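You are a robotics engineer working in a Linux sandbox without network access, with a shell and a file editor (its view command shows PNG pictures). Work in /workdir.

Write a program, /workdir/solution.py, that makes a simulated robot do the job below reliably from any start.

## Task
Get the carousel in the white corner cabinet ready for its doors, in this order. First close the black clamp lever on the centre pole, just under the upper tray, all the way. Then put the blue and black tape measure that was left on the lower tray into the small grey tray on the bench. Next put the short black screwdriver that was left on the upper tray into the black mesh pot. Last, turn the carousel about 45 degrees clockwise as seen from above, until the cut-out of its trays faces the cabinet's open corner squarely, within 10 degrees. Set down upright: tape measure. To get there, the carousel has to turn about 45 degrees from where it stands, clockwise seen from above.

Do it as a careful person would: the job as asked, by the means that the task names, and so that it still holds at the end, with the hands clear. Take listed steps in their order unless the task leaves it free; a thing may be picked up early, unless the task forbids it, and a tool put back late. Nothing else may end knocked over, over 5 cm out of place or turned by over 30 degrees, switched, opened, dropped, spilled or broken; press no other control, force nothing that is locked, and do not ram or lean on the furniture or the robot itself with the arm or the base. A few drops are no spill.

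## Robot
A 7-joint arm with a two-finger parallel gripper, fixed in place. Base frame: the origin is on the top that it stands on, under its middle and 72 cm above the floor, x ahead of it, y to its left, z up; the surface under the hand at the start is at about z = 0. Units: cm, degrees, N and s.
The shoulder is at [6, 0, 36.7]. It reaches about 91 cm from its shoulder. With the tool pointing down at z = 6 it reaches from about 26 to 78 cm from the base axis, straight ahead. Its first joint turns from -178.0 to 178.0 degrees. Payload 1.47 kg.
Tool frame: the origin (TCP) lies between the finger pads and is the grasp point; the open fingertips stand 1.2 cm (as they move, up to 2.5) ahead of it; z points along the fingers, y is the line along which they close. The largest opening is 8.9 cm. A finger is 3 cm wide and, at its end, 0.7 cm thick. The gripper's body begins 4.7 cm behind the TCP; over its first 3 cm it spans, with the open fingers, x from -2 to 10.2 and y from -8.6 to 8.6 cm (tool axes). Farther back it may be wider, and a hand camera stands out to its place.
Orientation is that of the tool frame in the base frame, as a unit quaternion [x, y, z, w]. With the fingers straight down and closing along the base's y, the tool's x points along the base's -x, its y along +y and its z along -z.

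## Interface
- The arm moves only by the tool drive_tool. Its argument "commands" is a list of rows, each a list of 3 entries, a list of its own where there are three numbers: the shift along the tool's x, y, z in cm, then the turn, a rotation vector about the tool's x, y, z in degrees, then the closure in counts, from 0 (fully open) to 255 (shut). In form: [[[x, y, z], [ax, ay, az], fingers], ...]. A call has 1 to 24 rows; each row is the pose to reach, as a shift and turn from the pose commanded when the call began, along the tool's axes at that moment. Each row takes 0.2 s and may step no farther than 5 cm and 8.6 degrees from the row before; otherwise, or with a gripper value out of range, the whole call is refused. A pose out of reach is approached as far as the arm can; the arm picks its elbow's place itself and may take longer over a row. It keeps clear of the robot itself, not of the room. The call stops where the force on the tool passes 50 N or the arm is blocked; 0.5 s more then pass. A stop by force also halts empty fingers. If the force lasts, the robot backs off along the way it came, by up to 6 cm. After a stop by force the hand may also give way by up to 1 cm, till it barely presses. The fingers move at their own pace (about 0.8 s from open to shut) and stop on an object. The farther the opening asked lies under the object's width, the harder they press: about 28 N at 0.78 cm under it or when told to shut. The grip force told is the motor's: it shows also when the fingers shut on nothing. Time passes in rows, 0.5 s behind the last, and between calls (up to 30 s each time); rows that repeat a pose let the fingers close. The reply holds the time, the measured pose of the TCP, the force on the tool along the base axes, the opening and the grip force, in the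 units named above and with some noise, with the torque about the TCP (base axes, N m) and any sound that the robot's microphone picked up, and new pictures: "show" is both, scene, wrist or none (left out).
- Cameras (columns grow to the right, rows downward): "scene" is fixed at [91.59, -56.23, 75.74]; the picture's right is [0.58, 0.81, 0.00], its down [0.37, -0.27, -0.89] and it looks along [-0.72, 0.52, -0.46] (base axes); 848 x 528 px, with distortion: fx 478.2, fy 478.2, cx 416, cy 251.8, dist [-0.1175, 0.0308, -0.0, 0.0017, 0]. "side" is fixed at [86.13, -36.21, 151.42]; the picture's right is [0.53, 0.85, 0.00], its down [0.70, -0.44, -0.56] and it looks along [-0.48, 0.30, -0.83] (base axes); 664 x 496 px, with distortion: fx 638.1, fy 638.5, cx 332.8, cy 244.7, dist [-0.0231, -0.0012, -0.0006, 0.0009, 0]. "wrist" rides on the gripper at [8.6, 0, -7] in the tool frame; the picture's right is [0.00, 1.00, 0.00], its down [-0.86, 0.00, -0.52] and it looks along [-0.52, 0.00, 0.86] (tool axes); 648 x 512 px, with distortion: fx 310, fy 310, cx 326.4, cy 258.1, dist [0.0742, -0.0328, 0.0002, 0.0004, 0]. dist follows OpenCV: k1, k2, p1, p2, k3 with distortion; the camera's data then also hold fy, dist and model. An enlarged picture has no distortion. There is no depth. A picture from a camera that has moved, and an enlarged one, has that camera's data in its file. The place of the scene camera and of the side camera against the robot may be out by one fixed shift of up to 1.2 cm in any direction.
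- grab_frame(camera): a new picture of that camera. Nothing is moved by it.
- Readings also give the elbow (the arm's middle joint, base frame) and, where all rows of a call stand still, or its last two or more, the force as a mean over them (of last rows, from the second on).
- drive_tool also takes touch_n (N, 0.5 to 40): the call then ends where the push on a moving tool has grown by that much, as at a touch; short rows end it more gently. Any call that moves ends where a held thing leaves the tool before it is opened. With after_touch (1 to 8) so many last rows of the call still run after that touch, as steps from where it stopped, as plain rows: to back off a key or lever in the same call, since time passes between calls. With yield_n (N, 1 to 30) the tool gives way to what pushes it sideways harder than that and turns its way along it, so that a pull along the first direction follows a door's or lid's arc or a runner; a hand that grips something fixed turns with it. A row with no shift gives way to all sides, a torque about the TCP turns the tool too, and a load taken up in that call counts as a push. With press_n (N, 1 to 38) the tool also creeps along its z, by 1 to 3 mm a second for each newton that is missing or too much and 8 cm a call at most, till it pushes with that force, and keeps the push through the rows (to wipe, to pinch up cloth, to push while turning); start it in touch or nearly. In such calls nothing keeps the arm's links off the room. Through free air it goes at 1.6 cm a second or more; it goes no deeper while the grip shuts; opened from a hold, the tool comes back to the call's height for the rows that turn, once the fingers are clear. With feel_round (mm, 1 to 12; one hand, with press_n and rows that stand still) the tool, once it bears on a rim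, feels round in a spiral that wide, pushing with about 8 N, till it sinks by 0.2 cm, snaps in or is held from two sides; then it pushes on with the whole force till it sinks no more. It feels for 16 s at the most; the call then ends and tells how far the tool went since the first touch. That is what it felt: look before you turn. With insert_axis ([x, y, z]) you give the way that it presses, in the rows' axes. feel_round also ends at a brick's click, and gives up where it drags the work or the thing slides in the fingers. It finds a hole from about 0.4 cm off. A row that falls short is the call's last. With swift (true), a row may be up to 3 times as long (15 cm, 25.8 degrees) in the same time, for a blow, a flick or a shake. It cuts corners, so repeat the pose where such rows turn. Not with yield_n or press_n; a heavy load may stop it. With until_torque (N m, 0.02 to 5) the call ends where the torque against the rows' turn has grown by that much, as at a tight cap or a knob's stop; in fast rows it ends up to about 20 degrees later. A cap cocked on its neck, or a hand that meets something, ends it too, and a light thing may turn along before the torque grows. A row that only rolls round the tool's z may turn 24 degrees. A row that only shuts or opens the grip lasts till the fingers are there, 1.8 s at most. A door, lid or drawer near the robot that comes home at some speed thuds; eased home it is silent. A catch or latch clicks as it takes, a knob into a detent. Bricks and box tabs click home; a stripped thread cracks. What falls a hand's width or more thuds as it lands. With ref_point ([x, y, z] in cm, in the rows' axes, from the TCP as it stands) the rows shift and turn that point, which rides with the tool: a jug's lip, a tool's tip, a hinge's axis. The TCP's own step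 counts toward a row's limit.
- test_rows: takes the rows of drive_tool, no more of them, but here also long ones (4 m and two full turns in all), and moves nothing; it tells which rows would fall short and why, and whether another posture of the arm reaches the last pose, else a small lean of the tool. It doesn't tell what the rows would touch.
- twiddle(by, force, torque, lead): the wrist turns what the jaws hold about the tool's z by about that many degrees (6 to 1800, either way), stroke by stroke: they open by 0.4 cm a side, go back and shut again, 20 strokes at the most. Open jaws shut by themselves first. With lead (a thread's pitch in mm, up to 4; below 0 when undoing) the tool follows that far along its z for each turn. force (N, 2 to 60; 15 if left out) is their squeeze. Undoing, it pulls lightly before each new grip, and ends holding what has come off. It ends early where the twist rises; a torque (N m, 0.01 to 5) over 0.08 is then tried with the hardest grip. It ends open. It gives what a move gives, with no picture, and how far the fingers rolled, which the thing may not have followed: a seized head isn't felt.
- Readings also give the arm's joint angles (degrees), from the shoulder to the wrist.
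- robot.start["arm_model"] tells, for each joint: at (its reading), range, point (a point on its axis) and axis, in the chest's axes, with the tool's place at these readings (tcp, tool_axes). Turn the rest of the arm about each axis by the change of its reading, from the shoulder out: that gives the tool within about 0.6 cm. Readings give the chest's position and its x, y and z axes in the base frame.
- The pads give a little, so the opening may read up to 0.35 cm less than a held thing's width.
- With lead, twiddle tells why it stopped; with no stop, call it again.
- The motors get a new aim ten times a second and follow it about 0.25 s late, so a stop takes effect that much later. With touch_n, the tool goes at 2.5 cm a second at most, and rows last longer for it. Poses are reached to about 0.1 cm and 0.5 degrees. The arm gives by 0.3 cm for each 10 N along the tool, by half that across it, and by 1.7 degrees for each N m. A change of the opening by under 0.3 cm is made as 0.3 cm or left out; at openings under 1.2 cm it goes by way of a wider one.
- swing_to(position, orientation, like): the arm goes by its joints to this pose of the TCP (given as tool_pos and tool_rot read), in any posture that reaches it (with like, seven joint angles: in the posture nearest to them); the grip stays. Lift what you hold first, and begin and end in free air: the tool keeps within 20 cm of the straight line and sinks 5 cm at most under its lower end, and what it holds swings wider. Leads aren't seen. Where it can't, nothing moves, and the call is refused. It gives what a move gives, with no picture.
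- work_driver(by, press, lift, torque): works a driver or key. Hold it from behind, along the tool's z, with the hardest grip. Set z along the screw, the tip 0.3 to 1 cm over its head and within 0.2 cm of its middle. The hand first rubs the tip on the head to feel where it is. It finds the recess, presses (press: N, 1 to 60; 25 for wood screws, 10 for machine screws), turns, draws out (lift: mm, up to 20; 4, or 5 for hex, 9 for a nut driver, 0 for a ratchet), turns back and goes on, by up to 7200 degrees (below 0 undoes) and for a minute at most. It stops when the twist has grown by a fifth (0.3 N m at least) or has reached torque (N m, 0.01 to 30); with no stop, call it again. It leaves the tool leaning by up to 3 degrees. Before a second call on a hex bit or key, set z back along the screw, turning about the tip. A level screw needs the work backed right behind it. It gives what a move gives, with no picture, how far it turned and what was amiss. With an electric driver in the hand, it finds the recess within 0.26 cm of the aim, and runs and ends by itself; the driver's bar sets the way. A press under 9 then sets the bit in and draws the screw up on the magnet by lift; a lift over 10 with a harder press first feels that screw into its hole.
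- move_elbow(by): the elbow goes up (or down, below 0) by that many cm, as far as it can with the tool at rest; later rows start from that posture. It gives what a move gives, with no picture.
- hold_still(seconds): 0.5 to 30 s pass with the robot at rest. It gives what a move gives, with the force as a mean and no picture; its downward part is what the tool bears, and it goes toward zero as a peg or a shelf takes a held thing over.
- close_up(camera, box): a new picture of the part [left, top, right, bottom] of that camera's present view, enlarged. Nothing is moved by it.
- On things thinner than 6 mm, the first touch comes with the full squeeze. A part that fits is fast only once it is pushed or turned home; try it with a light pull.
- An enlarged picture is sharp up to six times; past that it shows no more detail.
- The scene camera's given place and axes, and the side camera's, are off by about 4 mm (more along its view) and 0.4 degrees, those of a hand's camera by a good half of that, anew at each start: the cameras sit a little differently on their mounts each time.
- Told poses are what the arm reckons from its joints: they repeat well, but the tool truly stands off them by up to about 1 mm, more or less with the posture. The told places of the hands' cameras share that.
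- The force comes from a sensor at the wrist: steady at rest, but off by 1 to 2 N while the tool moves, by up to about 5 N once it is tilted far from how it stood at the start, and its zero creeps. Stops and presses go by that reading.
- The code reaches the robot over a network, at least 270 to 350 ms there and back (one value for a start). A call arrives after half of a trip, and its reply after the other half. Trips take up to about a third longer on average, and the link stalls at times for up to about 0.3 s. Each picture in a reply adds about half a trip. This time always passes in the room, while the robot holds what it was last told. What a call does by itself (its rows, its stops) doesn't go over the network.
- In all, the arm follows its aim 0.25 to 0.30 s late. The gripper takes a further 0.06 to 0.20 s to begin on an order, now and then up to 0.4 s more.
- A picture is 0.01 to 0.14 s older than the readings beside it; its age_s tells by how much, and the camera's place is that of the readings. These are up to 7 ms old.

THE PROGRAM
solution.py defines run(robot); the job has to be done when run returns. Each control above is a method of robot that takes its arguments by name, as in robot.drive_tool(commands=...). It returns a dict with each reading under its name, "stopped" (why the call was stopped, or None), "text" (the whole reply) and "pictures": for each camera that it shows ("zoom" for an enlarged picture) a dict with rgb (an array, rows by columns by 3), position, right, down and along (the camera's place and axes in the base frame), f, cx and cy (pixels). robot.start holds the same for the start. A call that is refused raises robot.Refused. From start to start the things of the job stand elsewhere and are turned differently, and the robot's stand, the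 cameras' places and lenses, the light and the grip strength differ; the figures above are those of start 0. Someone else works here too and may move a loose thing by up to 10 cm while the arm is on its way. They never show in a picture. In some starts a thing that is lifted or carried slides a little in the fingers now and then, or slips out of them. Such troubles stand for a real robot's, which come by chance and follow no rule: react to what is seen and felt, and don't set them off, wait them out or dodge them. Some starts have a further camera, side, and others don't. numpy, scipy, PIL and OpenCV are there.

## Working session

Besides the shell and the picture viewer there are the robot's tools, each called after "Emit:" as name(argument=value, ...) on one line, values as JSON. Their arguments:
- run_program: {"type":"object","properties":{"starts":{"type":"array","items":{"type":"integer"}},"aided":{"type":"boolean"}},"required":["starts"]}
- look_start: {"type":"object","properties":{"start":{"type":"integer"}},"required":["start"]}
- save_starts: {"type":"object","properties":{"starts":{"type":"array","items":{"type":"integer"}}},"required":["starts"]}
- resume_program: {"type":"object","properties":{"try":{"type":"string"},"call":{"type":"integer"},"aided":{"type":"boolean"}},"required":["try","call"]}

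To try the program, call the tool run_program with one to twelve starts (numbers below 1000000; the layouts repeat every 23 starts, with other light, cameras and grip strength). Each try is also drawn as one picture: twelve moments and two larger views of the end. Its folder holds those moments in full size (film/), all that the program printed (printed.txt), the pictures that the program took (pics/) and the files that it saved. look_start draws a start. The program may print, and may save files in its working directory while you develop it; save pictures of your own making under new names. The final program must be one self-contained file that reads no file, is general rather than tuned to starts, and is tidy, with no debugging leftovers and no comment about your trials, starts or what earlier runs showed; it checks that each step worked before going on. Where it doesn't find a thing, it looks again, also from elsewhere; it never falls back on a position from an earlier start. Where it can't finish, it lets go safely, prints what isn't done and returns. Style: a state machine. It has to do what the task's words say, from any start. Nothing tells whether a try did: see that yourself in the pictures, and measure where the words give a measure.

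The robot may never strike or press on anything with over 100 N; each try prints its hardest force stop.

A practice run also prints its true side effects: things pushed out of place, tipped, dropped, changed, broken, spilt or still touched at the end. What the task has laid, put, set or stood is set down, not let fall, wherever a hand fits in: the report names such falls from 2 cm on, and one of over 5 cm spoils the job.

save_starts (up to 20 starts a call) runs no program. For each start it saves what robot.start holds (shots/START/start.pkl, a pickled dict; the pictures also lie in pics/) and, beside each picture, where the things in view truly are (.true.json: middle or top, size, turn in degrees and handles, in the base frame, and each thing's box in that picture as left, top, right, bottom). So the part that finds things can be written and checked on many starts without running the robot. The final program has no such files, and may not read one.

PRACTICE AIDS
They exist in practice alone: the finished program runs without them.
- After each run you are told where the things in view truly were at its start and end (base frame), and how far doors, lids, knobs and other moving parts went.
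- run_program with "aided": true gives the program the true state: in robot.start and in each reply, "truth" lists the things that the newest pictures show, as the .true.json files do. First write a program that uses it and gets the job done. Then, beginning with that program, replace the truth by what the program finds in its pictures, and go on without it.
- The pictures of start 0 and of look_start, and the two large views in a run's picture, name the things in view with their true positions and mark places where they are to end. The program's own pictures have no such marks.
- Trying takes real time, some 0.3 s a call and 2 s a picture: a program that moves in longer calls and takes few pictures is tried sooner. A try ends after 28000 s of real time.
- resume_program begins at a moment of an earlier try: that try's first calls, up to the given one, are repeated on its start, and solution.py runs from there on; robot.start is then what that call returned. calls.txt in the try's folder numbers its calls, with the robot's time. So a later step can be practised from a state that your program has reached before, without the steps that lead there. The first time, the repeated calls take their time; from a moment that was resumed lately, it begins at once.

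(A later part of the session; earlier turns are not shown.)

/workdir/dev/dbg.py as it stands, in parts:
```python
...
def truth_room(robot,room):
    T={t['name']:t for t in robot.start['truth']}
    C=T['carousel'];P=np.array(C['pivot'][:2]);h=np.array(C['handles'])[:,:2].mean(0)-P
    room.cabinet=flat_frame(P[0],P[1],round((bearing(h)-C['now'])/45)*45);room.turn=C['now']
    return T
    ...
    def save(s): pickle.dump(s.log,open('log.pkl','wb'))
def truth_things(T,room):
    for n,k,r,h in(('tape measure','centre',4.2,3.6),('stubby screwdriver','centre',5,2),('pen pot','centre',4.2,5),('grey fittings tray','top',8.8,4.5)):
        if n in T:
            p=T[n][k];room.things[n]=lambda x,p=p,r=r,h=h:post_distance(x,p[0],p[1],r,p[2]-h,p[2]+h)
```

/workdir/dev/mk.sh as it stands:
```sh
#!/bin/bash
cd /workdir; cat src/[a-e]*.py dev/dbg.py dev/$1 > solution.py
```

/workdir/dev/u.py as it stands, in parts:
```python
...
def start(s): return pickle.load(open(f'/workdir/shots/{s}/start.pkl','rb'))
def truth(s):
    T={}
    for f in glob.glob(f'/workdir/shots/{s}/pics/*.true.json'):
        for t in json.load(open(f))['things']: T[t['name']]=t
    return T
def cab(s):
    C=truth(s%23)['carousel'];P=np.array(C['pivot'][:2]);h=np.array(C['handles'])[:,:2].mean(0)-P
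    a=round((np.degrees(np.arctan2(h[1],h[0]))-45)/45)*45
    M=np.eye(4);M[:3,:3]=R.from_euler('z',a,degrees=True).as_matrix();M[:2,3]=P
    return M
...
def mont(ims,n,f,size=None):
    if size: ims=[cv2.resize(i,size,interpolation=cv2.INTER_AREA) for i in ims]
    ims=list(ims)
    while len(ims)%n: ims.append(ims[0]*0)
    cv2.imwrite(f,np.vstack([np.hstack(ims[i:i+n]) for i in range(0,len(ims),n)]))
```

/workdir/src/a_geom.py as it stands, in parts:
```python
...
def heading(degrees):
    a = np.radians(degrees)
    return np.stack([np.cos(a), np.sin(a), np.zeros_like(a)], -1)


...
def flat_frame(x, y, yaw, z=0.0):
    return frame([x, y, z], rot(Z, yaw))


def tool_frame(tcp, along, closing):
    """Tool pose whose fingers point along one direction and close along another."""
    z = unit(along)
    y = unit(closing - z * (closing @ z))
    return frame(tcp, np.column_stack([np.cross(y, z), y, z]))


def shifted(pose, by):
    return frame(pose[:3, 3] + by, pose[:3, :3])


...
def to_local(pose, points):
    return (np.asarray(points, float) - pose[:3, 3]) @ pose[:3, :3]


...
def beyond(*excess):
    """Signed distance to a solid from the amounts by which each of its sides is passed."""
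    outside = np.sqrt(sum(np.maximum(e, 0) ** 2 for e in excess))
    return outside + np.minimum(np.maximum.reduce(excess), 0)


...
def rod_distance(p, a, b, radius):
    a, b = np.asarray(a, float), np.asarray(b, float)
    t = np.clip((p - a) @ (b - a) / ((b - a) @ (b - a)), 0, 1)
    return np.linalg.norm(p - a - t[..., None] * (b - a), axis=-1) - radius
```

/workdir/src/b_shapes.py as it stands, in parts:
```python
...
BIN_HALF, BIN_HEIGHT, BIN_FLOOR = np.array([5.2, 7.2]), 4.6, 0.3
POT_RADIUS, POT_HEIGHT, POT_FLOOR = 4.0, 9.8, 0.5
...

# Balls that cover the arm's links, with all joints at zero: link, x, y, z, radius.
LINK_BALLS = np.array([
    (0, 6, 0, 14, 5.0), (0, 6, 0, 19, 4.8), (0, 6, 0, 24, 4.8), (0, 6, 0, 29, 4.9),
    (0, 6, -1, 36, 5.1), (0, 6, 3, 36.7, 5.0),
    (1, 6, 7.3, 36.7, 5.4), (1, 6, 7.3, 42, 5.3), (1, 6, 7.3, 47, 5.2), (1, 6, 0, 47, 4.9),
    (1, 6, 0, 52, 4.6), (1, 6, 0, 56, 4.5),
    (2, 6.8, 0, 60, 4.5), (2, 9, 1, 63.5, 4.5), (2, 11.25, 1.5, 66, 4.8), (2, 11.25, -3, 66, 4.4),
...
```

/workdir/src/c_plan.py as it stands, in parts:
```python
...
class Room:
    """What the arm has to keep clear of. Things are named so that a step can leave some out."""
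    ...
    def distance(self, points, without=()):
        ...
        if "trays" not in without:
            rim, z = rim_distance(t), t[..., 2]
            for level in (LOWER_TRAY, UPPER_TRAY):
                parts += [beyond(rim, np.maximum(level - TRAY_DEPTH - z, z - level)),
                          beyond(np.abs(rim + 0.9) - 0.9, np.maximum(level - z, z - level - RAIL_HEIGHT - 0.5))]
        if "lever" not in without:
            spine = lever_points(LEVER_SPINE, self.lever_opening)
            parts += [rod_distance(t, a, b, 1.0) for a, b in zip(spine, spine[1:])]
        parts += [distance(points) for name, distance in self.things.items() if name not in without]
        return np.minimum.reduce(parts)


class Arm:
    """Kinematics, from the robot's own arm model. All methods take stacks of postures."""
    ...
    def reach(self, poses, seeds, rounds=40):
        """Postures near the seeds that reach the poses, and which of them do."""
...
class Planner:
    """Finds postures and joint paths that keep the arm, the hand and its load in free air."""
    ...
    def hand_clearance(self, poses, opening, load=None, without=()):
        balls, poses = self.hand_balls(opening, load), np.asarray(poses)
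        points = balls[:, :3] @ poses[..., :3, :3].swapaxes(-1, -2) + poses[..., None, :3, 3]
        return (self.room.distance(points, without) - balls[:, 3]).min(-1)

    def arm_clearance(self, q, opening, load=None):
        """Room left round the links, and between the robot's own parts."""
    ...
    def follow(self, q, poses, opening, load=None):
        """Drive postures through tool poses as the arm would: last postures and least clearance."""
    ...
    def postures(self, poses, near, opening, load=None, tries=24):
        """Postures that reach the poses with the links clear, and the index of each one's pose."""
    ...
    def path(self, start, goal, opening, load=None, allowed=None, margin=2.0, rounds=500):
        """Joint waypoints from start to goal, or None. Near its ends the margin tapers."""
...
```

View /workdir/start0/pics/000_scene.png

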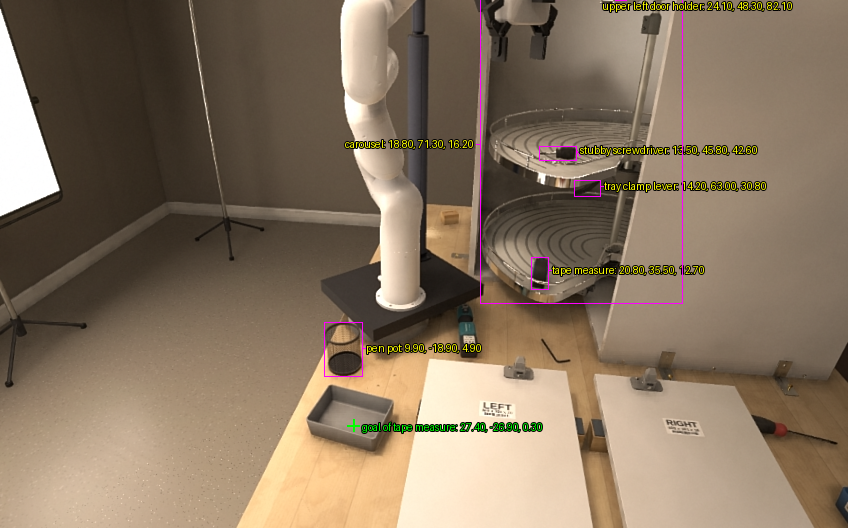

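View /workdir/m7.png

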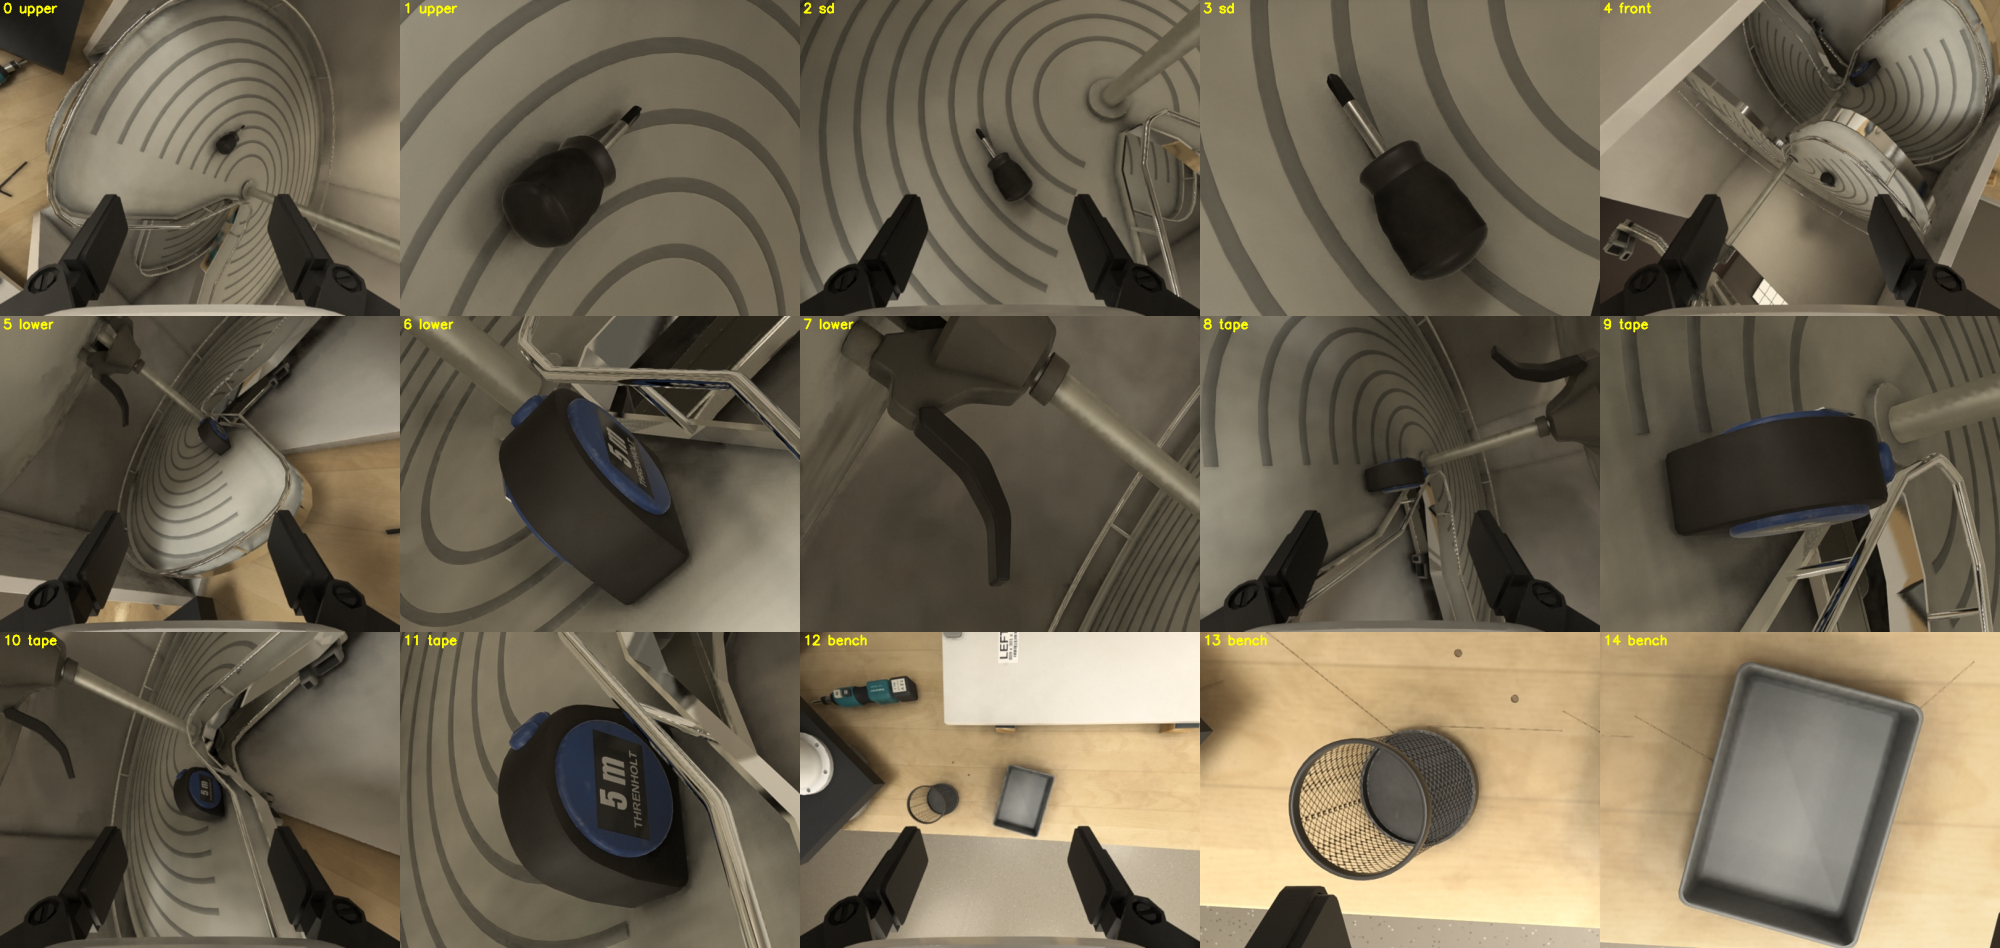

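```bash
cd /workdir; cat > dev/lay.py <<'E'
import u,numpy as np
for s in range(23):
    T=u.truth(s);M=u.cab(s);Mi=np.linalg.inv(M);y=np.degrees(np.arctan2(M[1,0],M[0,0]))
    def f(n,k):
        if n not in T: return 'None'
        p=Mi@[*T[n][k],1]; return '%5.1f %5.1f yaw %4d'%(p[0],p[1],(T[n].get('turn',0)-y+180)%360-180)
    print('%2d'%s,'| tape',f('tape measure','centre'),'| sd',f('stubby screwdriver','centre'),'| pot',f('pen pot','centre'),'| bin',f('grey fittings tray','top'),'| J1',np.round((Mi@[6,0,0,1])[:2],1))
print(u.truth(0).keys())
for k in ('tape measure','stubby screwdriver','pen pot','grey fittings tray','tray clamp lever','carousel'): print(u.truth(0)[k])
E
cd dev; python3 lay.py
```

```text
 0 | tape  33.8  -0.4 yaw   90 | sd  23.5  -7.7 yaw   90 | pot  88.2 -11.3 yaw   90 | bin  96.2   6.2 yaw   90 | J1 [ 69.3 -15.2]
 1 | tape  33.5  -1.1 yaw   90 | sd  20.8 -12.9 yaw   90 | pot  88.4  -8.7 yaw   90 | bin 101.5   6.8 yaw   90 | J1 [ 62.2 -22.3]
 2 | tape  15.2  -3.2 yaw   90 | sd  26.0  -0.9 yaw   90 | pot  84.3 -13.8 yaw   90 | bin  95.3  -5.2 yaw   90 | J1 [ 65.8 -18.7]
 3 | tape  31.5 -13.3 yaw   90 | sd  17.7  -1.8 yaw   90 | pot  89.3  -2.2 yaw   90 | bin 105.9  11.3 yaw   90 | J1 [ 69.3 -15.2]
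 4 | tape  23.9 -11.1 yaw   90 | sd  16.1  -9.3 yaw   90 | pot  91.6  -2.9 yaw   90 | bin 102.4  13.8 yaw   90 | J1 [ 69.3 -15.2]
 5 | tape  29.5 -15.0 yaw   90 | sd  33.8  -3.8 yaw   90 | pot  87.1 -11.2 yaw   90 | bin  96.9   9.8 yaw   90 | J1 [ 65.8 -18.7]
 6 | tape  23.4  -3.7 yaw   90 | sd  17.2  -2.3 yaw   90 | pot  91.4  -8.2 yaw   90 | bin 106.0   9.1 yaw   90 | J1 [ 69.3 -15.2]
 7 | tape  15.7   1.4 yaw   90 | sd  11.9 -10.7 yaw   90 | pot  85.5  -9.8 yaw   90 | bin  99.3   5.1 yaw   90 | J1 [ 62.2 -22.3]
 8 | tape  20.7 -11.2 yaw   90 | sd  28.9  -3.3 yaw   90 | pot  93.7  -1.0 yaw   90 | bin 106.9   8.1 yaw   90 | J1 [ 69.3 -15.2]
 9 | tape  26.1  -3.1 yaw   90 | sd  26.7  -0.1 yaw   90 | pot  88.5  -7.6 yaw   90 | bin  94.0  11.5 yaw   90 | J1 [ 69.3 -15.2]
10 | tape  21.6  -5.2 yaw   90 | sd  16.0   1.8 yaw   90 | pot  85.4 -13.5 yaw   90 | bin  90.3   4.8 yaw   90 | J1 [ 62.2 -22.3]
11 | tape  32.6  -7.4 yaw   90 | sd  27.3 -10.2 yaw   90 | pot  89.8  -6.8 yaw   90 | bin 101.6  16.1 yaw   90 | J1 [ 65.8 -18.7]
12 | tape  13.0  -7.1 yaw   90 | sd  26.4 -14.8 yaw   90 | pot  90.4  -6.6 yaw   90 | bin 107.5   7.6 yaw   90 | J1 [ 69.3 -15.2]
13 | tape  31.0  -7.0 yaw   90 | sd  25.1 -10.1 yaw   90 | pot  93.0  -7.2 yaw   90 | bin 105.7   8.3 yaw   90 | J1 [ 72.8 -11.7]
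14 | tape  26.1  -6.7 yaw  135 | sd  19.1 -10.6 yaw  135 | pot  85.3   1.4 yaw  135 | bin 101.0  16.5 yaw  135 | J1 [ 68.6 -13.4]
15 | tape  29.4   2.4 yaw   90 | sd  34.9  -1.2 yaw   90 | pot  89.2  -4.3 yaw   90 | bin 108.2  12.2 yaw   90 | J1 [ 69.3 -15.2]
16 | tape  17.0 -12.2 yaw   90 | sd  26.8 -12.3 yaw   90 | pot  77.3  -6.1 yaw   90 | bin  94.8  12.8 yaw   90 | J1 [ 62.2 -22.3]
17 | tape  19.6 -10.0 yaw   90 | sd  22.0   3.8 yaw   90 | pot  92.5  -9.6 yaw   90 | bin 100.4  12.5 yaw   90 | J1 [ 62.2 -22.3]
18 | tape  28.4  -3.1 yaw  135 | sd  27.7 -13.3 yaw  135 | pot  89.4   2.6 yaw  135 | bin 101.3  11.2 yaw  135 | J1 [ 65.1 -17. ]
19 | tape  31.3  -0.8 yaw   90 | sd  18.2  -1.2 yaw   90 | pot  85.0  -1.4 yaw   90 | bin 103.4   4.8 yaw   90 | J1 [ 69.3 -15.2]
20 | tape  11.9  -4.0 yaw   90 | sd  12.9 -14.2 yaw   90 | pot  90.1 -10.6 yaw   90 | bin 100.8  11.2 yaw   90 | J1 [ 69.3 -15.2]
21 | tape  20.2 -10.4 yaw   90 | sd  16.8  -6.3 yaw   90 | pot  78.7 -10.9 yaw   90 | bin  94.1   7.9 yaw   90 | J1 [ 62.2 -22.3]
22 | tape  26.5 -15.4 yaw   90 | sd  21.4  -4.8 yaw   90 | pot  86.3   2.8 yaw   90 | bin 104.9   5.6 yaw   90 | J1 [ 69.3 -15.2]
dict_keys(['tray clamp lever', 'tape measure', 'grey fittings tray', 'stubby screwdriver', 'pen pot', 'carousel', 'upper left door holder'])
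{'name': 'tape measure', 'centre': [20.8, 35.5, 12.7], 'size': [7.2, 3.2, 6.7], 'yaw': 128.0, 'tilt': 1, 'foot_top_z': [9.4, 16.1], 'box': [531, 257, 548, 289]}
{'name': 'stubby screwdriver', 'centre': [13.5, 45.8, 42.6], 'size': [9.5, 3.6, 3.3], 'yaw': -141.0, 'tilt': 0, 'foot_top_z': [40.9, 44.2], 'handles': [[15.5, 47.4, 42.5]], 'box': [539, 146, 576, 160]}
{'name': 'pen pot', 'centre': [9.9, -18.9, 4.9], 'size': [8.0, 8.0, 9.8], 'yaw': 19.0, 'tilt': 0, 'foot_top_z': [0.0, 9.8], 'box': [324, 322, 362, 376]}
{'name': 'grey fittings tray', 'top': [27.4, -26.9, 0.3], 'size': [9.4, 13.4], 'yaw': -54.0}
{'name': 'tray clamp lever', 'centre': [14.2, 63.0, 30.8], 'handles': [[11.7, 60.8, 27.7]], 'moves': 'turns', 'axis': [-0.67, 0.74, 0.0], 'pivot': [15.7, 64.4, 34.6], 'now': 70.0, 'shut_open': [0.0, 70.0], 'box': [574, 180, 600, 196]}
{'name': 'carousel', 'centre': [18.8, 71.3, 16.2], 'handles': [[29.0, 41.3, 13.7], [49.2, 61.5, 13.7]], 'moves': 'turns', 'axis': [0.0, 0.0, 1.0], 'pivot': [21.2, 69.3, 3.0], 'now': 45.0, 'shut_open': [0.0, 360.0], 'box': [480, -15, 682, 303]}
```

```bash
cd /workdir/dev; sed -i "s/T\[n\].get('turn',0)/T[n].get('yaw',0)/" lay.py; python3 lay.py | head -23
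```

```text
 0 | tape  33.8  -0.4 yaw -142 | sd  23.5  -7.7 yaw  -51 | pot  88.2 -11.3 yaw  109 | bin  96.2   6.2 yaw   36 | J1 [ 69.3 -15.2]
 1 | tape  33.5  -1.1 yaw -152 | sd  20.8 -12.9 yaw  152 | pot  88.4  -8.7 yaw  133 | bin 101.5   6.8 yaw  -70 | J1 [ 62.2 -22.3]
 2 | tape  15.2  -3.2 yaw   12 | sd  26.0  -0.9 yaw   32 | pot  84.3 -13.8 yaw  -79 | bin  95.3  -5.2 yaw -131 | J1 [ 65.8 -18.7]
 3 | tape  31.5 -13.3 yaw  164 | sd  17.7  -1.8 yaw  160 | pot  89.3  -2.2 yaw -131 | bin 105.9  11.3 yaw -163 | J1 [ 69.3 -15.2]
 4 | tape  23.9 -11.1 yaw -101 | sd  16.1  -9.3 yaw -166 | pot  91.6  -2.9 yaw   23 | bin 102.4  13.8 yaw  -55 | J1 [ 69.3 -15.2]
 5 | tape  29.5 -15.0 yaw   29 | sd  33.8  -3.8 yaw  -59 | pot  87.1 -11.2 yaw  -55 | bin  96.9   9.8 yaw   74 | J1 [ 65.8 -18.7]
 6 | tape  23.4  -3.7 yaw  -42 | sd  17.2  -2.3 yaw -146 | pot  91.4  -8.2 yaw  -86 | bin 106.0   9.1 yaw   73 | J1 [ 69.3 -15.2]
 7 | tape  15.7   1.4 yaw  170 | sd  11.9 -10.7 yaw -129 | pot  85.5  -9.8 yaw  103 | bin  99.3   5.1 yaw   32 | J1 [ 62.2 -22.3]
 8 | tape  20.7 -11.2 yaw   36 | sd  28.9  -3.3 yaw   87 | pot  93.7  -1.0 yaw  -99 | bin 106.9   8.1 yaw  132 | J1 [ 69.3 -15.2]
 9 | tape  26.1  -3.1 yaw -179 | sd  26.7  -0.1 yaw  -56 | pot  88.5  -7.6 yaw -139 | bin  94.0  11.5 yaw  -51 | J1 [ 69.3 -15.2]
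10 | tape  21.6  -5.2 yaw  104 | sd  16.0   1.8 yaw   66 | pot  85.4 -13.5 yaw  109 | bin  90.3   4.8 yaw   50 | J1 [ 62.2 -22.3]
11 | tape  32.6  -7.4 yaw  135 | sd  27.3 -10.2 yaw  106 | pot  89.8  -6.8 yaw   -3 | bin 101.6  16.1 yaw  140 | J1 [ 65.8 -18.7]
12 | tape  13.0  -7.1 yaw  -92 | sd  26.4 -14.8 yaw -103 | pot  90.4  -6.6 yaw   22 | bin 107.5   7.6 yaw  159 | J1 [ 69.3 -15.2]
13 | tape  31.0  -7.0 yaw   78 | sd  25.1 -10.1 yaw -129 | pot  93.0  -7.2 yaw -155 | bin 105.7   8.3 yaw -172 | J1 [ 72.8 -11.7]
14 | tape  26.1  -6.7 yaw -108 | sd  19.1 -10.6 yaw  -35 | pot  85.3   1.4 yaw  -25 | bin 101.0  16.5 yaw  162 | J1 [ 68.6 -13.4]
15 | tape  29.4   2.4 yaw  162 | sd  34.9  -1.2 yaw  -63 | pot  89.2  -4.3 yaw  150 | bin 108.2  12.2 yaw    7 | J1 [ 69.3 -15.2]
16 | tape  17.0 -12.2 yaw -154 | sd  26.8 -12.3 yaw -115 | pot  77.3  -6.1 yaw    7 | bin  94.8  12.8 yaw  -39 | J1 [ 62.2 -22.3]
17 | tape  19.6 -10.0 yaw -180 | sd  22.0   3.8 yaw   55 | pot  92.5  -9.6 yaw  176 | bin 100.4  12.5 yaw   -3 | J1 [ 62.2 -22.3]
18 | tape  28.4  -3.1 yaw  138 | sd  27.7 -13.3 yaw -100 | pot  89.4   2.6 yaw  140 | bin 101.3  11.2 yaw -159 | J1 [ 65.1 -17. ]
19 | tape  31.3  -0.8 yaw   24 | sd  18.2  -1.2 yaw -145 | pot  85.0  -1.4 yaw -158 | bin 103.4   4.8 yaw   44 | J1 [ 69.3 -15.2]
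20 | tape  11.9  -4.0 yaw -120 | sd  12.9 -14.2 yaw -152 | pot  90.1 -10.6 yaw -145 | bin 100.8  11.2 yaw  -89 | J1 [ 69.3 -15.2]
21 | tape  20.2 -10.4 yaw   29 | sd  16.8  -6.3 yaw -138 | pot  78.7 -10.9 yaw  -79 | bin  94.1   7.9 yaw  -11 | J1 [ 62.2 -22.3]
22 | tape  26.5 -15.4 yaw  101 | sd  21.4  -4.8 yaw   37 | pot  86.3   2.8 yaw  -12 | bin 104.9   5.6 yaw -129 | J1 [ 69.3 -15.2]
```

```bash
cd /workdir; python3 - <<'E'
import re
s=open('src/b_shapes.py').read()
s=s.replace('''# Balls that cover the arm's links''','''def tape_distance(p):
    face = np.where(p[..., 2] > 0, np.hypot(p[..., 0], p[..., 2]) - 3.6,
                    beyond(np.abs(p[..., 0]) - 3.6, -3.35 - p[..., 2]))
    return beyond(face, np.abs(p[..., 1]) - 1.65)


def driver_distance(p):
    return np.minimum(rod_distance(p, (-3.4, 0, 0), (-1.0, 0, 0), 1.75), rod_distance(p, (0, 0, 0), (4.4, 0, 0), 0.3))


def pot_distance(p):
    return beyond(np.abs(np.hypot(p[..., 0], p[..., 1]) - POT_RADIUS) - 0.2, p[..., 2] - POT_HEIGHT)


def bin_distance(p):
    flare = 0.1 * np.clip(BIN_HEIGHT - p[..., 2], 0, BIN_HEIGHT)
    wall = beyond(np.abs(p[..., 0]) - BIN_HALF[0] + flare, np.abs(p[..., 1]) - BIN_HALF[1] + flare)
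    return beyond(np.abs(wall) - 0.15, p[..., 2] - BIN_HEIGHT)


SOLIDS = {"tape": tape_distance, "driver": driver_distance, "pot": pot_distance, "bin": bin_distance}
TAPE_HALF_HEIGHT, DRIVER_RADIUS, DRIVER_TIP = 3.35, 1.7, 4.7
LOAD_BALLS = {
    "tape": np.array([(x, 0, z, 1.6) for x in (-2, 0, 2) for z in (-1.75, 0)] + [(-1, 0, 1.6, 1.6), (1.2, 0, 1.6, 1.7)]
                     + [(x, y, -3.05, 0.3) for x in (-3.3, 3.3) for y in (-1.25, 1.25)]),
    "driver": np.array([(-3.3, 0, 0, 1.75), (-2, 0, 0, 1.7), (-0.6, 0, 0, 1.4), (1.6, 0, 0, 0.3), (3, 0, 0, 0.3),
                        (4.4, 0, 0, 0.3)])}


# Balls that cover the arm's links''')
open('src/b_shapes.py','w').write(s)
s=open('src/c_plan.py').read()
s=s.replace('''        parts += [distance(points) for name, distance in self.things.items() if name not in without]''','''        parts += [SOLIDS[name](to_local(pose, points)) for name, pose in self.things.items() if name not in without]''')
open('src/c_plan.py','w').write(s)
s=open('dev/dbg.py').read()
s=s[:s.index('def truth_things')]+'''NAMES={'tape':'tape measure','driver':'stubby screwdriver','pot':'pen pot','bin':'grey fittings tray'}
def truth_pose(t,n):
    if n=='bin': return flat_frame(*t['top'][:2],t['yaw'])
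    if n=='pot': return flat_frame(*t['centre'][:2],0)
    return flat_frame(*t['centre'][:2],t['yaw'],t['centre'][2])
def truth_things(T,room):
    for n,k in NAMES.items():
        if k in T: room.things[n]=truth_pose(T[k],n)
'''
open('dev/dbg.py','w').write(s)
E
cat > dev/g1.py <<'E'
import sys,time;sys.path.insert(0,'/workdir')
import u,numpy as np
exec(''.join(open('/workdir/src/'+f).read() for f in('a_geom.py','b_shapes.py','c_plan.py'))+open('/workdir/dev/dbg.py').read())
def setup(n):
    class R:start=u.start(n)
    R.start['truth']=list(u.truth(n).values());room=Room();T=truth_room(R,room);truth_things(T,room);arm=Arm(R.start);return room,arm,Planner(arm,room),np.array(R.start['joint angles'])
if __name__=='__main__':
  # feasibility of tape picks by azimuth and tilt
  for n in (0,7,12,20,5,22):
    room,arm,pl,q0=setup(n);room.lever_opening=0
    c=room.things.pop('tape')[:3,3];print('layout',n,to_local(room.cabinet,c))
    AZ=np.arange(-90,121,15)
    print('    ',' '.join('%4d'%a for a in AZ))
    for t in (20,30,35,40,45,50,55,60,70):
        row=[]
        for a in AZ:
            back=room.cabinet[:3,:3]@(heading(a)*np.sin(np.radians(t))+Z*np.cos(np.radians(t)));best=-9
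            for sg in (1,-1):
                G=tool_frame(c+back,-back,sg*np.cross(Z,back))
                P=[G,shifted(G,5.5*Z)]
                h=min(pl.hand_clearance([G],6.5)[0],pl.hand_clearance(P[1:],3.2)[0])
                if h<0.2: continue
                q,i=pl.postures([G],q0,6.5,tries=60)
                if not len(q): continue
                q2,l=pl.follow(q,[shifted(G,z*Z) for z in(2,4,5.5)],3.2);best=max(best,min(h+1,np.minimum(l,pl.arm_clearance(q,6.5)).max()))
            row.append('%4.1f'%best if best>0 else '   .')
        print('%4d'%t,' '.join(row))
E
cd dev; time python3 g1.py
```

```text
layout 0 [33.8 -0.4 12.7]
      -90  -75  -60  -45  -30  -15    0   15   30   45   60   75   90  105  120
  20    .    .    .    .    .    .    .    .    .    .    .    .    .    .    .
  30    .    .    .    .    .    .    .    .    .    .    .    .    .    .    .
  35    .    .    .    .    .  0.6  0.8  0.6  0.0    .    .    .    .    .    .
  40    .    .    .    .    .  1.5  2.1  1.6    .    .    .    .  0.1    .    .
  45    .    .    .    .    .    .  1.6  1.2    .    .    .    .    .    .    .
  50    .    .    .    .    .    .    .    .    .    .    .    .    .    .    .
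  55    .    .    .    .    .    .    .    .    .    .    .    .    .    .    .
  60    .    .    .    .    .    .    .    .    .    .    .    .    .    .    .
  70    .    .    .    .    .    .    .    .    .    .    .    .    .    .    .
layout 7 [15.7  1.4 12.7]
      -90  -75  -60  -45  -30  -15    0   15   30   45   60   75   90  105  120
  20    .    .    .    .    .    .    .    .    .    .    .    .    .    .    .
  30    .    .    .    .    .    .    .    .    .    .    .    .    .    .    .
  35    .    .    .    .    .    .    .    .    .    .    .    .    .    .    .
  40    .    .    .    .    .    .    .    .    .    .    .    .    .    .    .
  45    .    .    .    .    .    .    .    .    .    .    .    .    .    .    .
  50    .    .    .    .    .    .    .    .    .    .    .    .    .    .    .
  55    .    .    .    .    .    .    .    .    .    .    .    .    .    .    .
  60    .    .    .    .    .    .    .    .    .    .    .    .    .    .    .
  70    .    .    .    .    .    .    .    .    .    .    .    .    .    .    .
layout 12 [13.  -7.1 12.7]
      -90  -75  -60  -45  -30  -15    0   15   30   45   60   75   90  105  120
  20    .    .    .    .    .    .    .    .    .    .    .    .    .    .    .
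  30    .    .    .    .    .    .    .    .    .    .    .    .    .    .    .
  35    .    .    .    .    .    .    .    .    .    .    .    .    .    .    .
  40    .    .    .    .    .    .    .    .    .    .    .    .    .    .    .
  45    .    .    .    .    .    .    .    .    .    .    .    .    .    .    .
  50    .    .    .    .    .    .    .    .    .    .    .    .    .    .    .
  55    .    .    .    .    .    .    .    .    .    .  0.1    .    .    .    .
  60    .    .    .    .    .    .  0.4    .    .    .    .    .    .    .    .
  70    .    .    .    .    .    .    .    .  1.3    .    .    .    .    .    .
layout 20 [11.9 -4.  12.7]
      -90  -75  -60  -45  -30  -15    0   15   30   45   60   75   90  105  120
  20    .    .    .    .    .    .    .    .    .    .    .    .    .    .    .
  30    .    .    .    .    .    .    .    .    .    .    .    .    .    .    .
  35    .    .    .    .    .    .    .    .    .    .    .    .    .    .    .
  40    .    .    .    .    .    .    .    .    .    .    .    .    .    .    .
  45    .    .    .    .    .    .    .    .    .    .    .    .    .    .    .
  50    .    .    .    .    .    .    .    .    .    .    .    .    .    .    .
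  55    .    .    .    .    .    .    .    .    .    .    .    .    .    .    .
  60    .    .    .    .    .    .    .    .    .    .    .    .    .    .    .
  70    .    .    .    .    .    .    .  0.1    .    .    .    .    .    .    .
layout 5 [ 29.5 -15.   12.7]
      -90  -75  -60  -45  -30  -15    0   15   30   45   60   75   90  105  120
  20    .    .    .    .    .    .    .    .    .    .    .    .    .    .    .
  30    .    .    .    .    .    .    .    .    .    .    .    .    .    .    .
  35    .    .    .    .    .  0.0    .    .    .    .    .    .    .    .    .
  40    .    .    .    .    .    .    .    .    .    .    .    .    .    .    .
  45    .    .    .    .    .    .    .    .    .    .    .    .    .    .    .
  50    .    .    .    .    .    .    .    .    .    .    .    .    .    .    .
  55    .    .    .    .    .    .    .    .    .    .    .    .    .    .    .
  60    .    .    .    .    .    .    .    .    .    .    .    .  0.2  0.6  0.0
  70    .    .    .    .    .    .    .    .    .    .    .    .  0.9    .    .
layout 22 [ 26.5 -15.4  12.7]
      -90  -75  -60  -45  -30  -15    0   15   30   45   60   75   90  105  120
  20    .    .    .    .    .    .    .    .    .    .    .    .    .    .    .
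  30    .    .    .    .    .    .    .    .    .    .    .    .    .    .    .
  35    .    .    .    .    .    .    .    .    .    .    .    .    .    .    .
  40    .    .    .    .    .    .    .    .    .    .    .    .    .    .    .
  45    .    .    .    .    .    .    .    .    .    .    .    .    .    .    .
  50    .    .    .    .    .    .    .    .    .    .    .    .    .    .    .
  55    .    .    .    .    .    .    .    .    .    .    .    .    .    .    .
  60    .    .    .    .    .    .    .    .    .  1.7  0.2  0.2  0.2  0.3  1.0
  70    .    .    .    .    .    .    .    .    .    .    .  1.1  0.2    .    .
real	0m20.015s
user	0m17.771s
sys	0m0.237s
```

```bash
cd /workdir/dev; cat > g2.py <<'E'
from g1 import *
for n in (0,7,22,6):
    room,arm,pl,q0=setup(n);room.lever_opening=0
    c=room.things.pop('tape')[:3,3];print('layout',n,to_local(room.cabinet,c))
    AZ=np.arange(-60,121,15)
    print('    ',' '.join('%13d'%a for a in AZ))
    for t in (35,45,55,60,65,70,80):
        row=[]
        for a in AZ:
            back=room.cabinet[:3,:3]@(heading(a)*np.sin(np.radians(t))+Z*np.cos(np.radians(t)))
            G=tool_frame(c+back,-back,np.cross(Z,back))
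            if G[2,0]<0: G=G@flat_frame(0,0,180)
            h=pl.hand_clearance([G],6.5)[0]
            seeds=np.random.uniform(arm.low.clip(-180),arm.high.clip(None,180),(300,7));q,g=arm.reach(G,seeds,60);q=q[g]
            if not len(q): row.append('%4.1f  none   '%h);continue
            l=pl.arm_clearance(q,6.5);k=l.argmax();
            links=arm.links(q[k]);own=links[pl.link];pts=(np.einsum("knij,kj->kni", own[..., :3, :3], LINK_BALLS[:, 1:4]) + own[..., :3, 3])[:,0]
            d=room.distance(pts)-LINK_BALLS[:,4]-1.5;d[pl.link==0]=9
            row.append('%4.1f %4.1f b%2d'%(h,l[k],d.argmin() if d.min()<l[k]+.01 else -1))
        print('%4d'%t,' '.join(row))
print(arm.low,arm.high)
E
python3 g2.py
```

```text
layout 0 [33.8 -0.4 12.7]
               -60           -45           -30           -15             0            15            30            45            60            75            90           105           120
  35  0.2 -0.5 b30  0.3  0.9 b30  0.4  2.1 b30  0.7  2.9 b30  1.4  3.2 b30  0.8  3.0 b30  0.4  2.4 b30  0.2  1.9 b30  0.2  1.4 b30  0.3  1.1 b30  0.5  1.1 b30  0.8 -0.6 b26  1.0 -1.5 b25
  45 -0.3  0.5 b-1 -0.3  4.0 b18 -0.2  6.3 b30  0.1  7.3 b30  0.6  7.6 b30  0.2  7.4 b-1 -0.2  6.9 b30 -0.3  6.4 b30 -0.3  4.6 b30 -0.2  0.8 b30  0.0  0.1 b30  0.1  0.6 b22  0.1 -0.5 b21
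  55 -1.7  3.3 b30 -1.1  5.5 b26 -0.8  5.1 b26 -0.5  7.6 b-1 -0.5  9.1 b 0 -0.5  9.1 b 0 -0.7  8.8 b31 -0.9  8.3 b31 -1.1  3.9 b30 -1.5 -1.2 b30 -1.4 -2.4 b30 -1.7  0.4 b22 -1.7 -1.6 b25
  60 -2.6  3.2 b30 -1.1  5.5 b26 -1.0  4.7 b-1 -1.0  5.4 b26 -1.0  9.0 b 0 -1.0  8.8 b31 -1.0  8.4 b31 -1.2  8.0 b31 -1.1  3.7 b30 -1.5 -1.8 b30 -1.4 -3.2 b30 -1.8 -3.4 b26 -2.6 -2.8 b-1
  65 -3.0  3.2 b30 -1.6  5.1 b30 -1.6  4.8 b25 -1.6  5.5 b-1 -1.6  8.3 b31 -1.6  8.6 b31 -1.6  8.1 b31 -1.6  7.6 b31 -1.6  3.6 b30 -1.6 -2.3 b30 -1.6 -4.0 b30 -1.8 -4.0 b-1 -3.0 -2.8 b-1
  70 -3.0  2.8 b30 -2.2  4.5 b30 -2.2  4.8 b31 -2.2  4.9 b-1 -2.1  6.9 b31 -2.2  8.4 b31 -2.2  7.3 b30 -2.2  6.9 b30 -2.2  3.7 b30 -2.2 -2.6 b30 -2.2 -4.6 b30 -2.2 -4.4 b16 -3.1 -2.5 b21
  80 -3.2  1.5 b30 -3.2  1.2 b30 -3.3  1.2 b30 -3.0  1.2 b31 -2.0  3.9 b30 -2.6  4.7 b-1 -3.2  3.4 b30 -3.0  2.9 b30 -2.9  3.8 b30 -2.8 -2.7 b30 -2.8 -5.4 b30 -3.3 -5.3 b16 -3.3 -2.6 b25
layout 7 [15.7  1.4 12.7]
               -60           -45           -30           -15             0            15            30            45            60            75            90           105           120
  35  1.7 -4.1 b26  1.2 -1.2 b20  0.4 -1.1 b26  0.2 -1.1 b30 -0.0 -1.1 b30 -0.3 -1.1 b30 -0.6 -1.0 b30 -0.6 -0.4 b30 -0.4  0.4 b25 -0.3 -0.1 b23  0.1  0.4 b24  0.6  0.3 b30  0.6 -0.9 b30
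  45  1.6 -2.1 b26  1.2 -0.5 b26  0.6  1.4 b26  0.2  1.8 b30 -0.0  1.8 b30 -0.3  1.8 b30 -0.6  1.9 b30 -0.7  3.0 b26 -0.7  1.2 b26 -0.6 -0.8 b25 -0.3 -0.1 b22 -0.0  2.1 b30 -0.1  0.8 b28
  55  1.5  0.4 b26  1.2  2.0 b26  0.6  3.9 b18  0.2  3.4 b28 -0.0  3.5 b28 -0.4  2.1 b23 -1.2  2.7 b23 -1.7  3.0 b30 -1.1  1.1 b23 -0.9 -0.3 b25 -0.9 -0.2 b24 -0.5  2.2 b24 -0.5  none   
  60  1.5  1.0 b26  1.4  1.5 b25  0.6  2.7 b25  0.4  3.4 b28 -0.0  3.5 b28 -0.7  3.5 b23 -1.6  3.2 b26 -2.6  1.8 b30 -1.2  1.2 b26 -1.2 -0.1 b16 -1.2 -0.3 b21 -1.0  2.3 b14 -1.0  none   
  65  1.2  1.6 b25  1.2  0.1 b25  0.8 -4.0 b26  0.4  1.5 b25 -0.3  3.2 b31 -1.1  2.4 b31 -2.4  2.3 b31 -3.0  0.8 b30 -1.6  1.4 b23 -1.6 -1.0 b26 -1.6 -0.6 b24 -1.4  none    -1.4  none   
  70  0.3  2.1 b28  0.3  1.8 b28  0.3  1.4 b30  0.3  1.3 b31 -0.6  1.3 b30 -1.4  0.7 b31 -2.4  0.8 b31 -3.0 -0.1 b30 -2.2  0.4 b26 -2.2 -1.7 b25 -2.2 -1.0 b25 -1.5  none    -1.5  none   
  80 -1.5 -0.7 b30 -1.5 -2.5 b30 -1.5 -2.9 b30 -1.5 -2.9 b30 -1.5 -2.9 b30 -2.5 -2.9 b31 -3.4 -2.1 b31 -3.2 -1.2 b30 -3.3 -1.0 b27 -3.2 -2.5 b26 -3.0 -0.9 b26 -1.7  none    -3.0  none   
layout 22 [ 26.5 -15.4  12.7]
               -60           -45           -30           -15             0            15            30            45            60            75            90           105           120
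  35 -1.9 -5.7 b30 -2.3 -5.6 b31 -1.5 -3.5 b31 -0.5 -0.2 b31  1.7 -0.1 b30  1.7 -0.7 b30  1.7 -1.0 b30  1.7 -1.0 b30  1.7 -1.0 b30  1.7 -1.0 b30  1.7 -1.0 b30  1.7 -1.0 b30  1.7 -1.0 b30
  45 -4.2 -4.8 b31 -4.6 -4.2 b31 -2.7 -2.3 b31 -0.6  1.3 b31  0.1  2.5 b-1  0.2  3.0 b30  1.0  2.1 b30  1.6  1.9 b30  1.6  1.9 b30  1.6  1.9 b30  1.6  1.9 b30  1.6  1.9 b30  1.6  1.9 b30
  55 -4.7 -2.8 b31 -4.2 -2.1 b31 -3.1 -0.9 b31 -1.7  2.5 b31 -1.7  5.3 b26 -1.6  5.2 b28 -0.4  4.5 b26  1.1  4.4 b26  1.5  4.2 b26  1.5  3.0 b26  1.5  2.8 b26  1.5  3.0 b26  1.5  3.0 b26
  60 -4.0 -1.8 b31 -4.2 -1.1 b31 -3.3 -0.7 b30 -2.2  1.8 b30 -2.6 -0.1 b28 -2.2  4.6 b31 -1.4  4.0 b31  0.7  3.8 b31  1.0  4.1 b28  1.5  2.4 b26  1.5  1.2 b25  1.5  2.0 b26  1.5  1.9 b22
  65 -4.6 -0.9 b31 -4.7 -0.2 b31 -3.2 -1.7 b30 -2.2  1.1 b30 -3.1  3.7 b-1 -2.7  3.6 b31 -1.8  2.8 b31  0.2  2.3 b31  0.5  2.5 b31  1.2  2.7 b25  1.2  2.8 b31  1.2  1.1 b26  1.2  1.0 b26
  70 -5.0 -0.3 b31 -5.2  0.4 b31 -3.1 -2.6 b30 -2.2  0.6 b30 -3.1  4.3 b31 -2.8  3.2 b31 -1.9  1.5 b31 -0.6  0.6 b31  0.1  1.0 b31  0.3  1.3 b30  0.3  0.8 b31  0.3  0.4 b26  0.3 -0.1 b26
  80 -5.0  0.7 b31 -4.6 -0.1 b30 -3.1 -3.7 b30 -3.3  0.0 b30 -3.3  1.2 b31 -3.3  1.2 b30 -3.4 -0.6 b31 -2.9 -2.9 b31 -1.5 -2.9 b30 -1.5 -3.0 b28 -1.5 -3.0 b30 -1.5 -3.0 b30 -1.5 -3.0 b30
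layout 6 [23.4 -3.7 12.7]
               -60           -45           -30           -15             0            15            30            45            60            75            90           105           120
  35  1.7 -3.4 b28  1.7 -2.4 b28  1.7 -1.1 b30  1.7 -1.0 b30  1.7 -1.0 b30  1.7 -1.0 b30  1.7 -1.0 b30  1.7 -1.0 b30  1.7 -1.0 b30  1.7 -0.9 b30  1.7 -0.8 b30  1.7 -0.9 b30  1.7 -0.9 b30
  45  1.6 -3.4 b26  1.6 -1.2 b28  1.6  0.0 b23  1.6  1.9 b30  1.6  1.9 b30  1.6  1.8 b30  1.6  1.9 b30  1.6  1.9 b30  1.4  2.3 b30  0.6  1.0 b26  0.4  0.1 b28  0.7  0.1 b24  0.8  1.9 b23
  55  1.5 -3.4 b30  1.5 -0.7 b30  1.5  2.1 b26  1.3  4.7 b26  1.4  4.9 b31  1.5  4.8 b31  1.5  5.1 b31  1.0  5.0 b26 -0.4  3.2 b30 -1.0  2.5 b28 -1.3  1.2 b14 -1.0  0.1 b24 -0.8  1.4 b23
  60  1.5 -4.6 b30  1.5 -0.9 b30  1.2  1.4 b26  0.7  3.6 b31  0.9  3.8 b31  1.3  3.8 b31  1.5  3.8 b31  0.4  3.7 b31 -1.4  2.0 b30 -1.6  2.7 b23 -1.7 -0.1 b23 -1.6  0.2 b24 -1.6  1.4 b22
  65  1.2 -5.6 b30  1.2 -0.9 b30  0.9  2.0 b31  0.4  2.3 b31  0.5  2.4 b31  1.0  2.4 b31  1.2  2.3 b31  0.2  2.3 b31 -1.8  1.1 b30 -2.7  2.0 b30 -2.7 -0.6 b26 -2.7  0.0 b24 -2.7  1.4 b22
  70  0.3 -6.4 b30  0.1 -0.9 b30 -0.3  0.7 b31 -0.4  1.1 b31 -0.4  1.2 b31 -0.2  0.9 b31  0.0  0.7 b31 -0.8  0.8 b31 -1.8  0.3 b30 -3.1  1.2 b30 -3.1 -1.1 b26 -3.1 -0.1 b24 -3.0  1.7 b20
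  80 -2.0 -6.0 b30 -3.0 -2.5 b31 -3.0 -1.5 b31 -2.9 -0.9 b31 -2.9 -0.9 b31 -3.0 -1.6 b31 -3.0 -2.1 b31 -3.1 -1.8 b31 -3.4 -0.8 b30 -3.4 -0.5 b27 -3.2 -2.0 b26 -3.3 -0.2 b24 -3.4  none   
[-171. -112. -171.    1. -171.  -91. -171.] [171. 114. 171. 177. 171. 174. 171.]
```

```bash
cd /workdir/dev; cat > v4.py <<'E'
import u,pickle,cv2,numpy as np
ims=[]
for s in (0,7):
    L=pickle.load(open(f'../runs/006_start{s}/log.pkl','rb'))
    for i in (0,5,8): ims.append(L[i]['pic']['rgb'][:,:,::-1])
    print({k:v for k,v in L[0]['pic'].items() if k!='rgb'})
u.mont(ims,3,'../m.png')
E
python3 v4.py
```

```text
{'position': array([17.19, 27.24, 70.06]), 'right': array([-0.72,  0.53,  0.44]), 'down': array([0.69, 0.56, 0.46]), 'along': array([-0.  ,  0.64, -0.77]), 'f': 310.0, 'cx': 326.4, 'cy': 258.1, 'fy': 310.0, 'dist': array([ 0.07, -0.03,  0.  ,  0.  ,  0.  ]), 'model': 'radial', 'age_s': 0.028}
{'position': array([24.28, 20.24, 70.  ]), 'right': array([-0.28,  0.74,  0.61]), 'down': array([0.96, 0.22, 0.18]), 'along': array([ 0.  ,  0.64, -0.77]), 'f': 310.0, 'cx': 326.4, 'cy': 258.1, 'fy': 310.0, 'dist': array([ 0.07, -0.03,  0.  ,  0.  ,  0.  ]), 'model': 'radial', 'age_s': 0.09}
```

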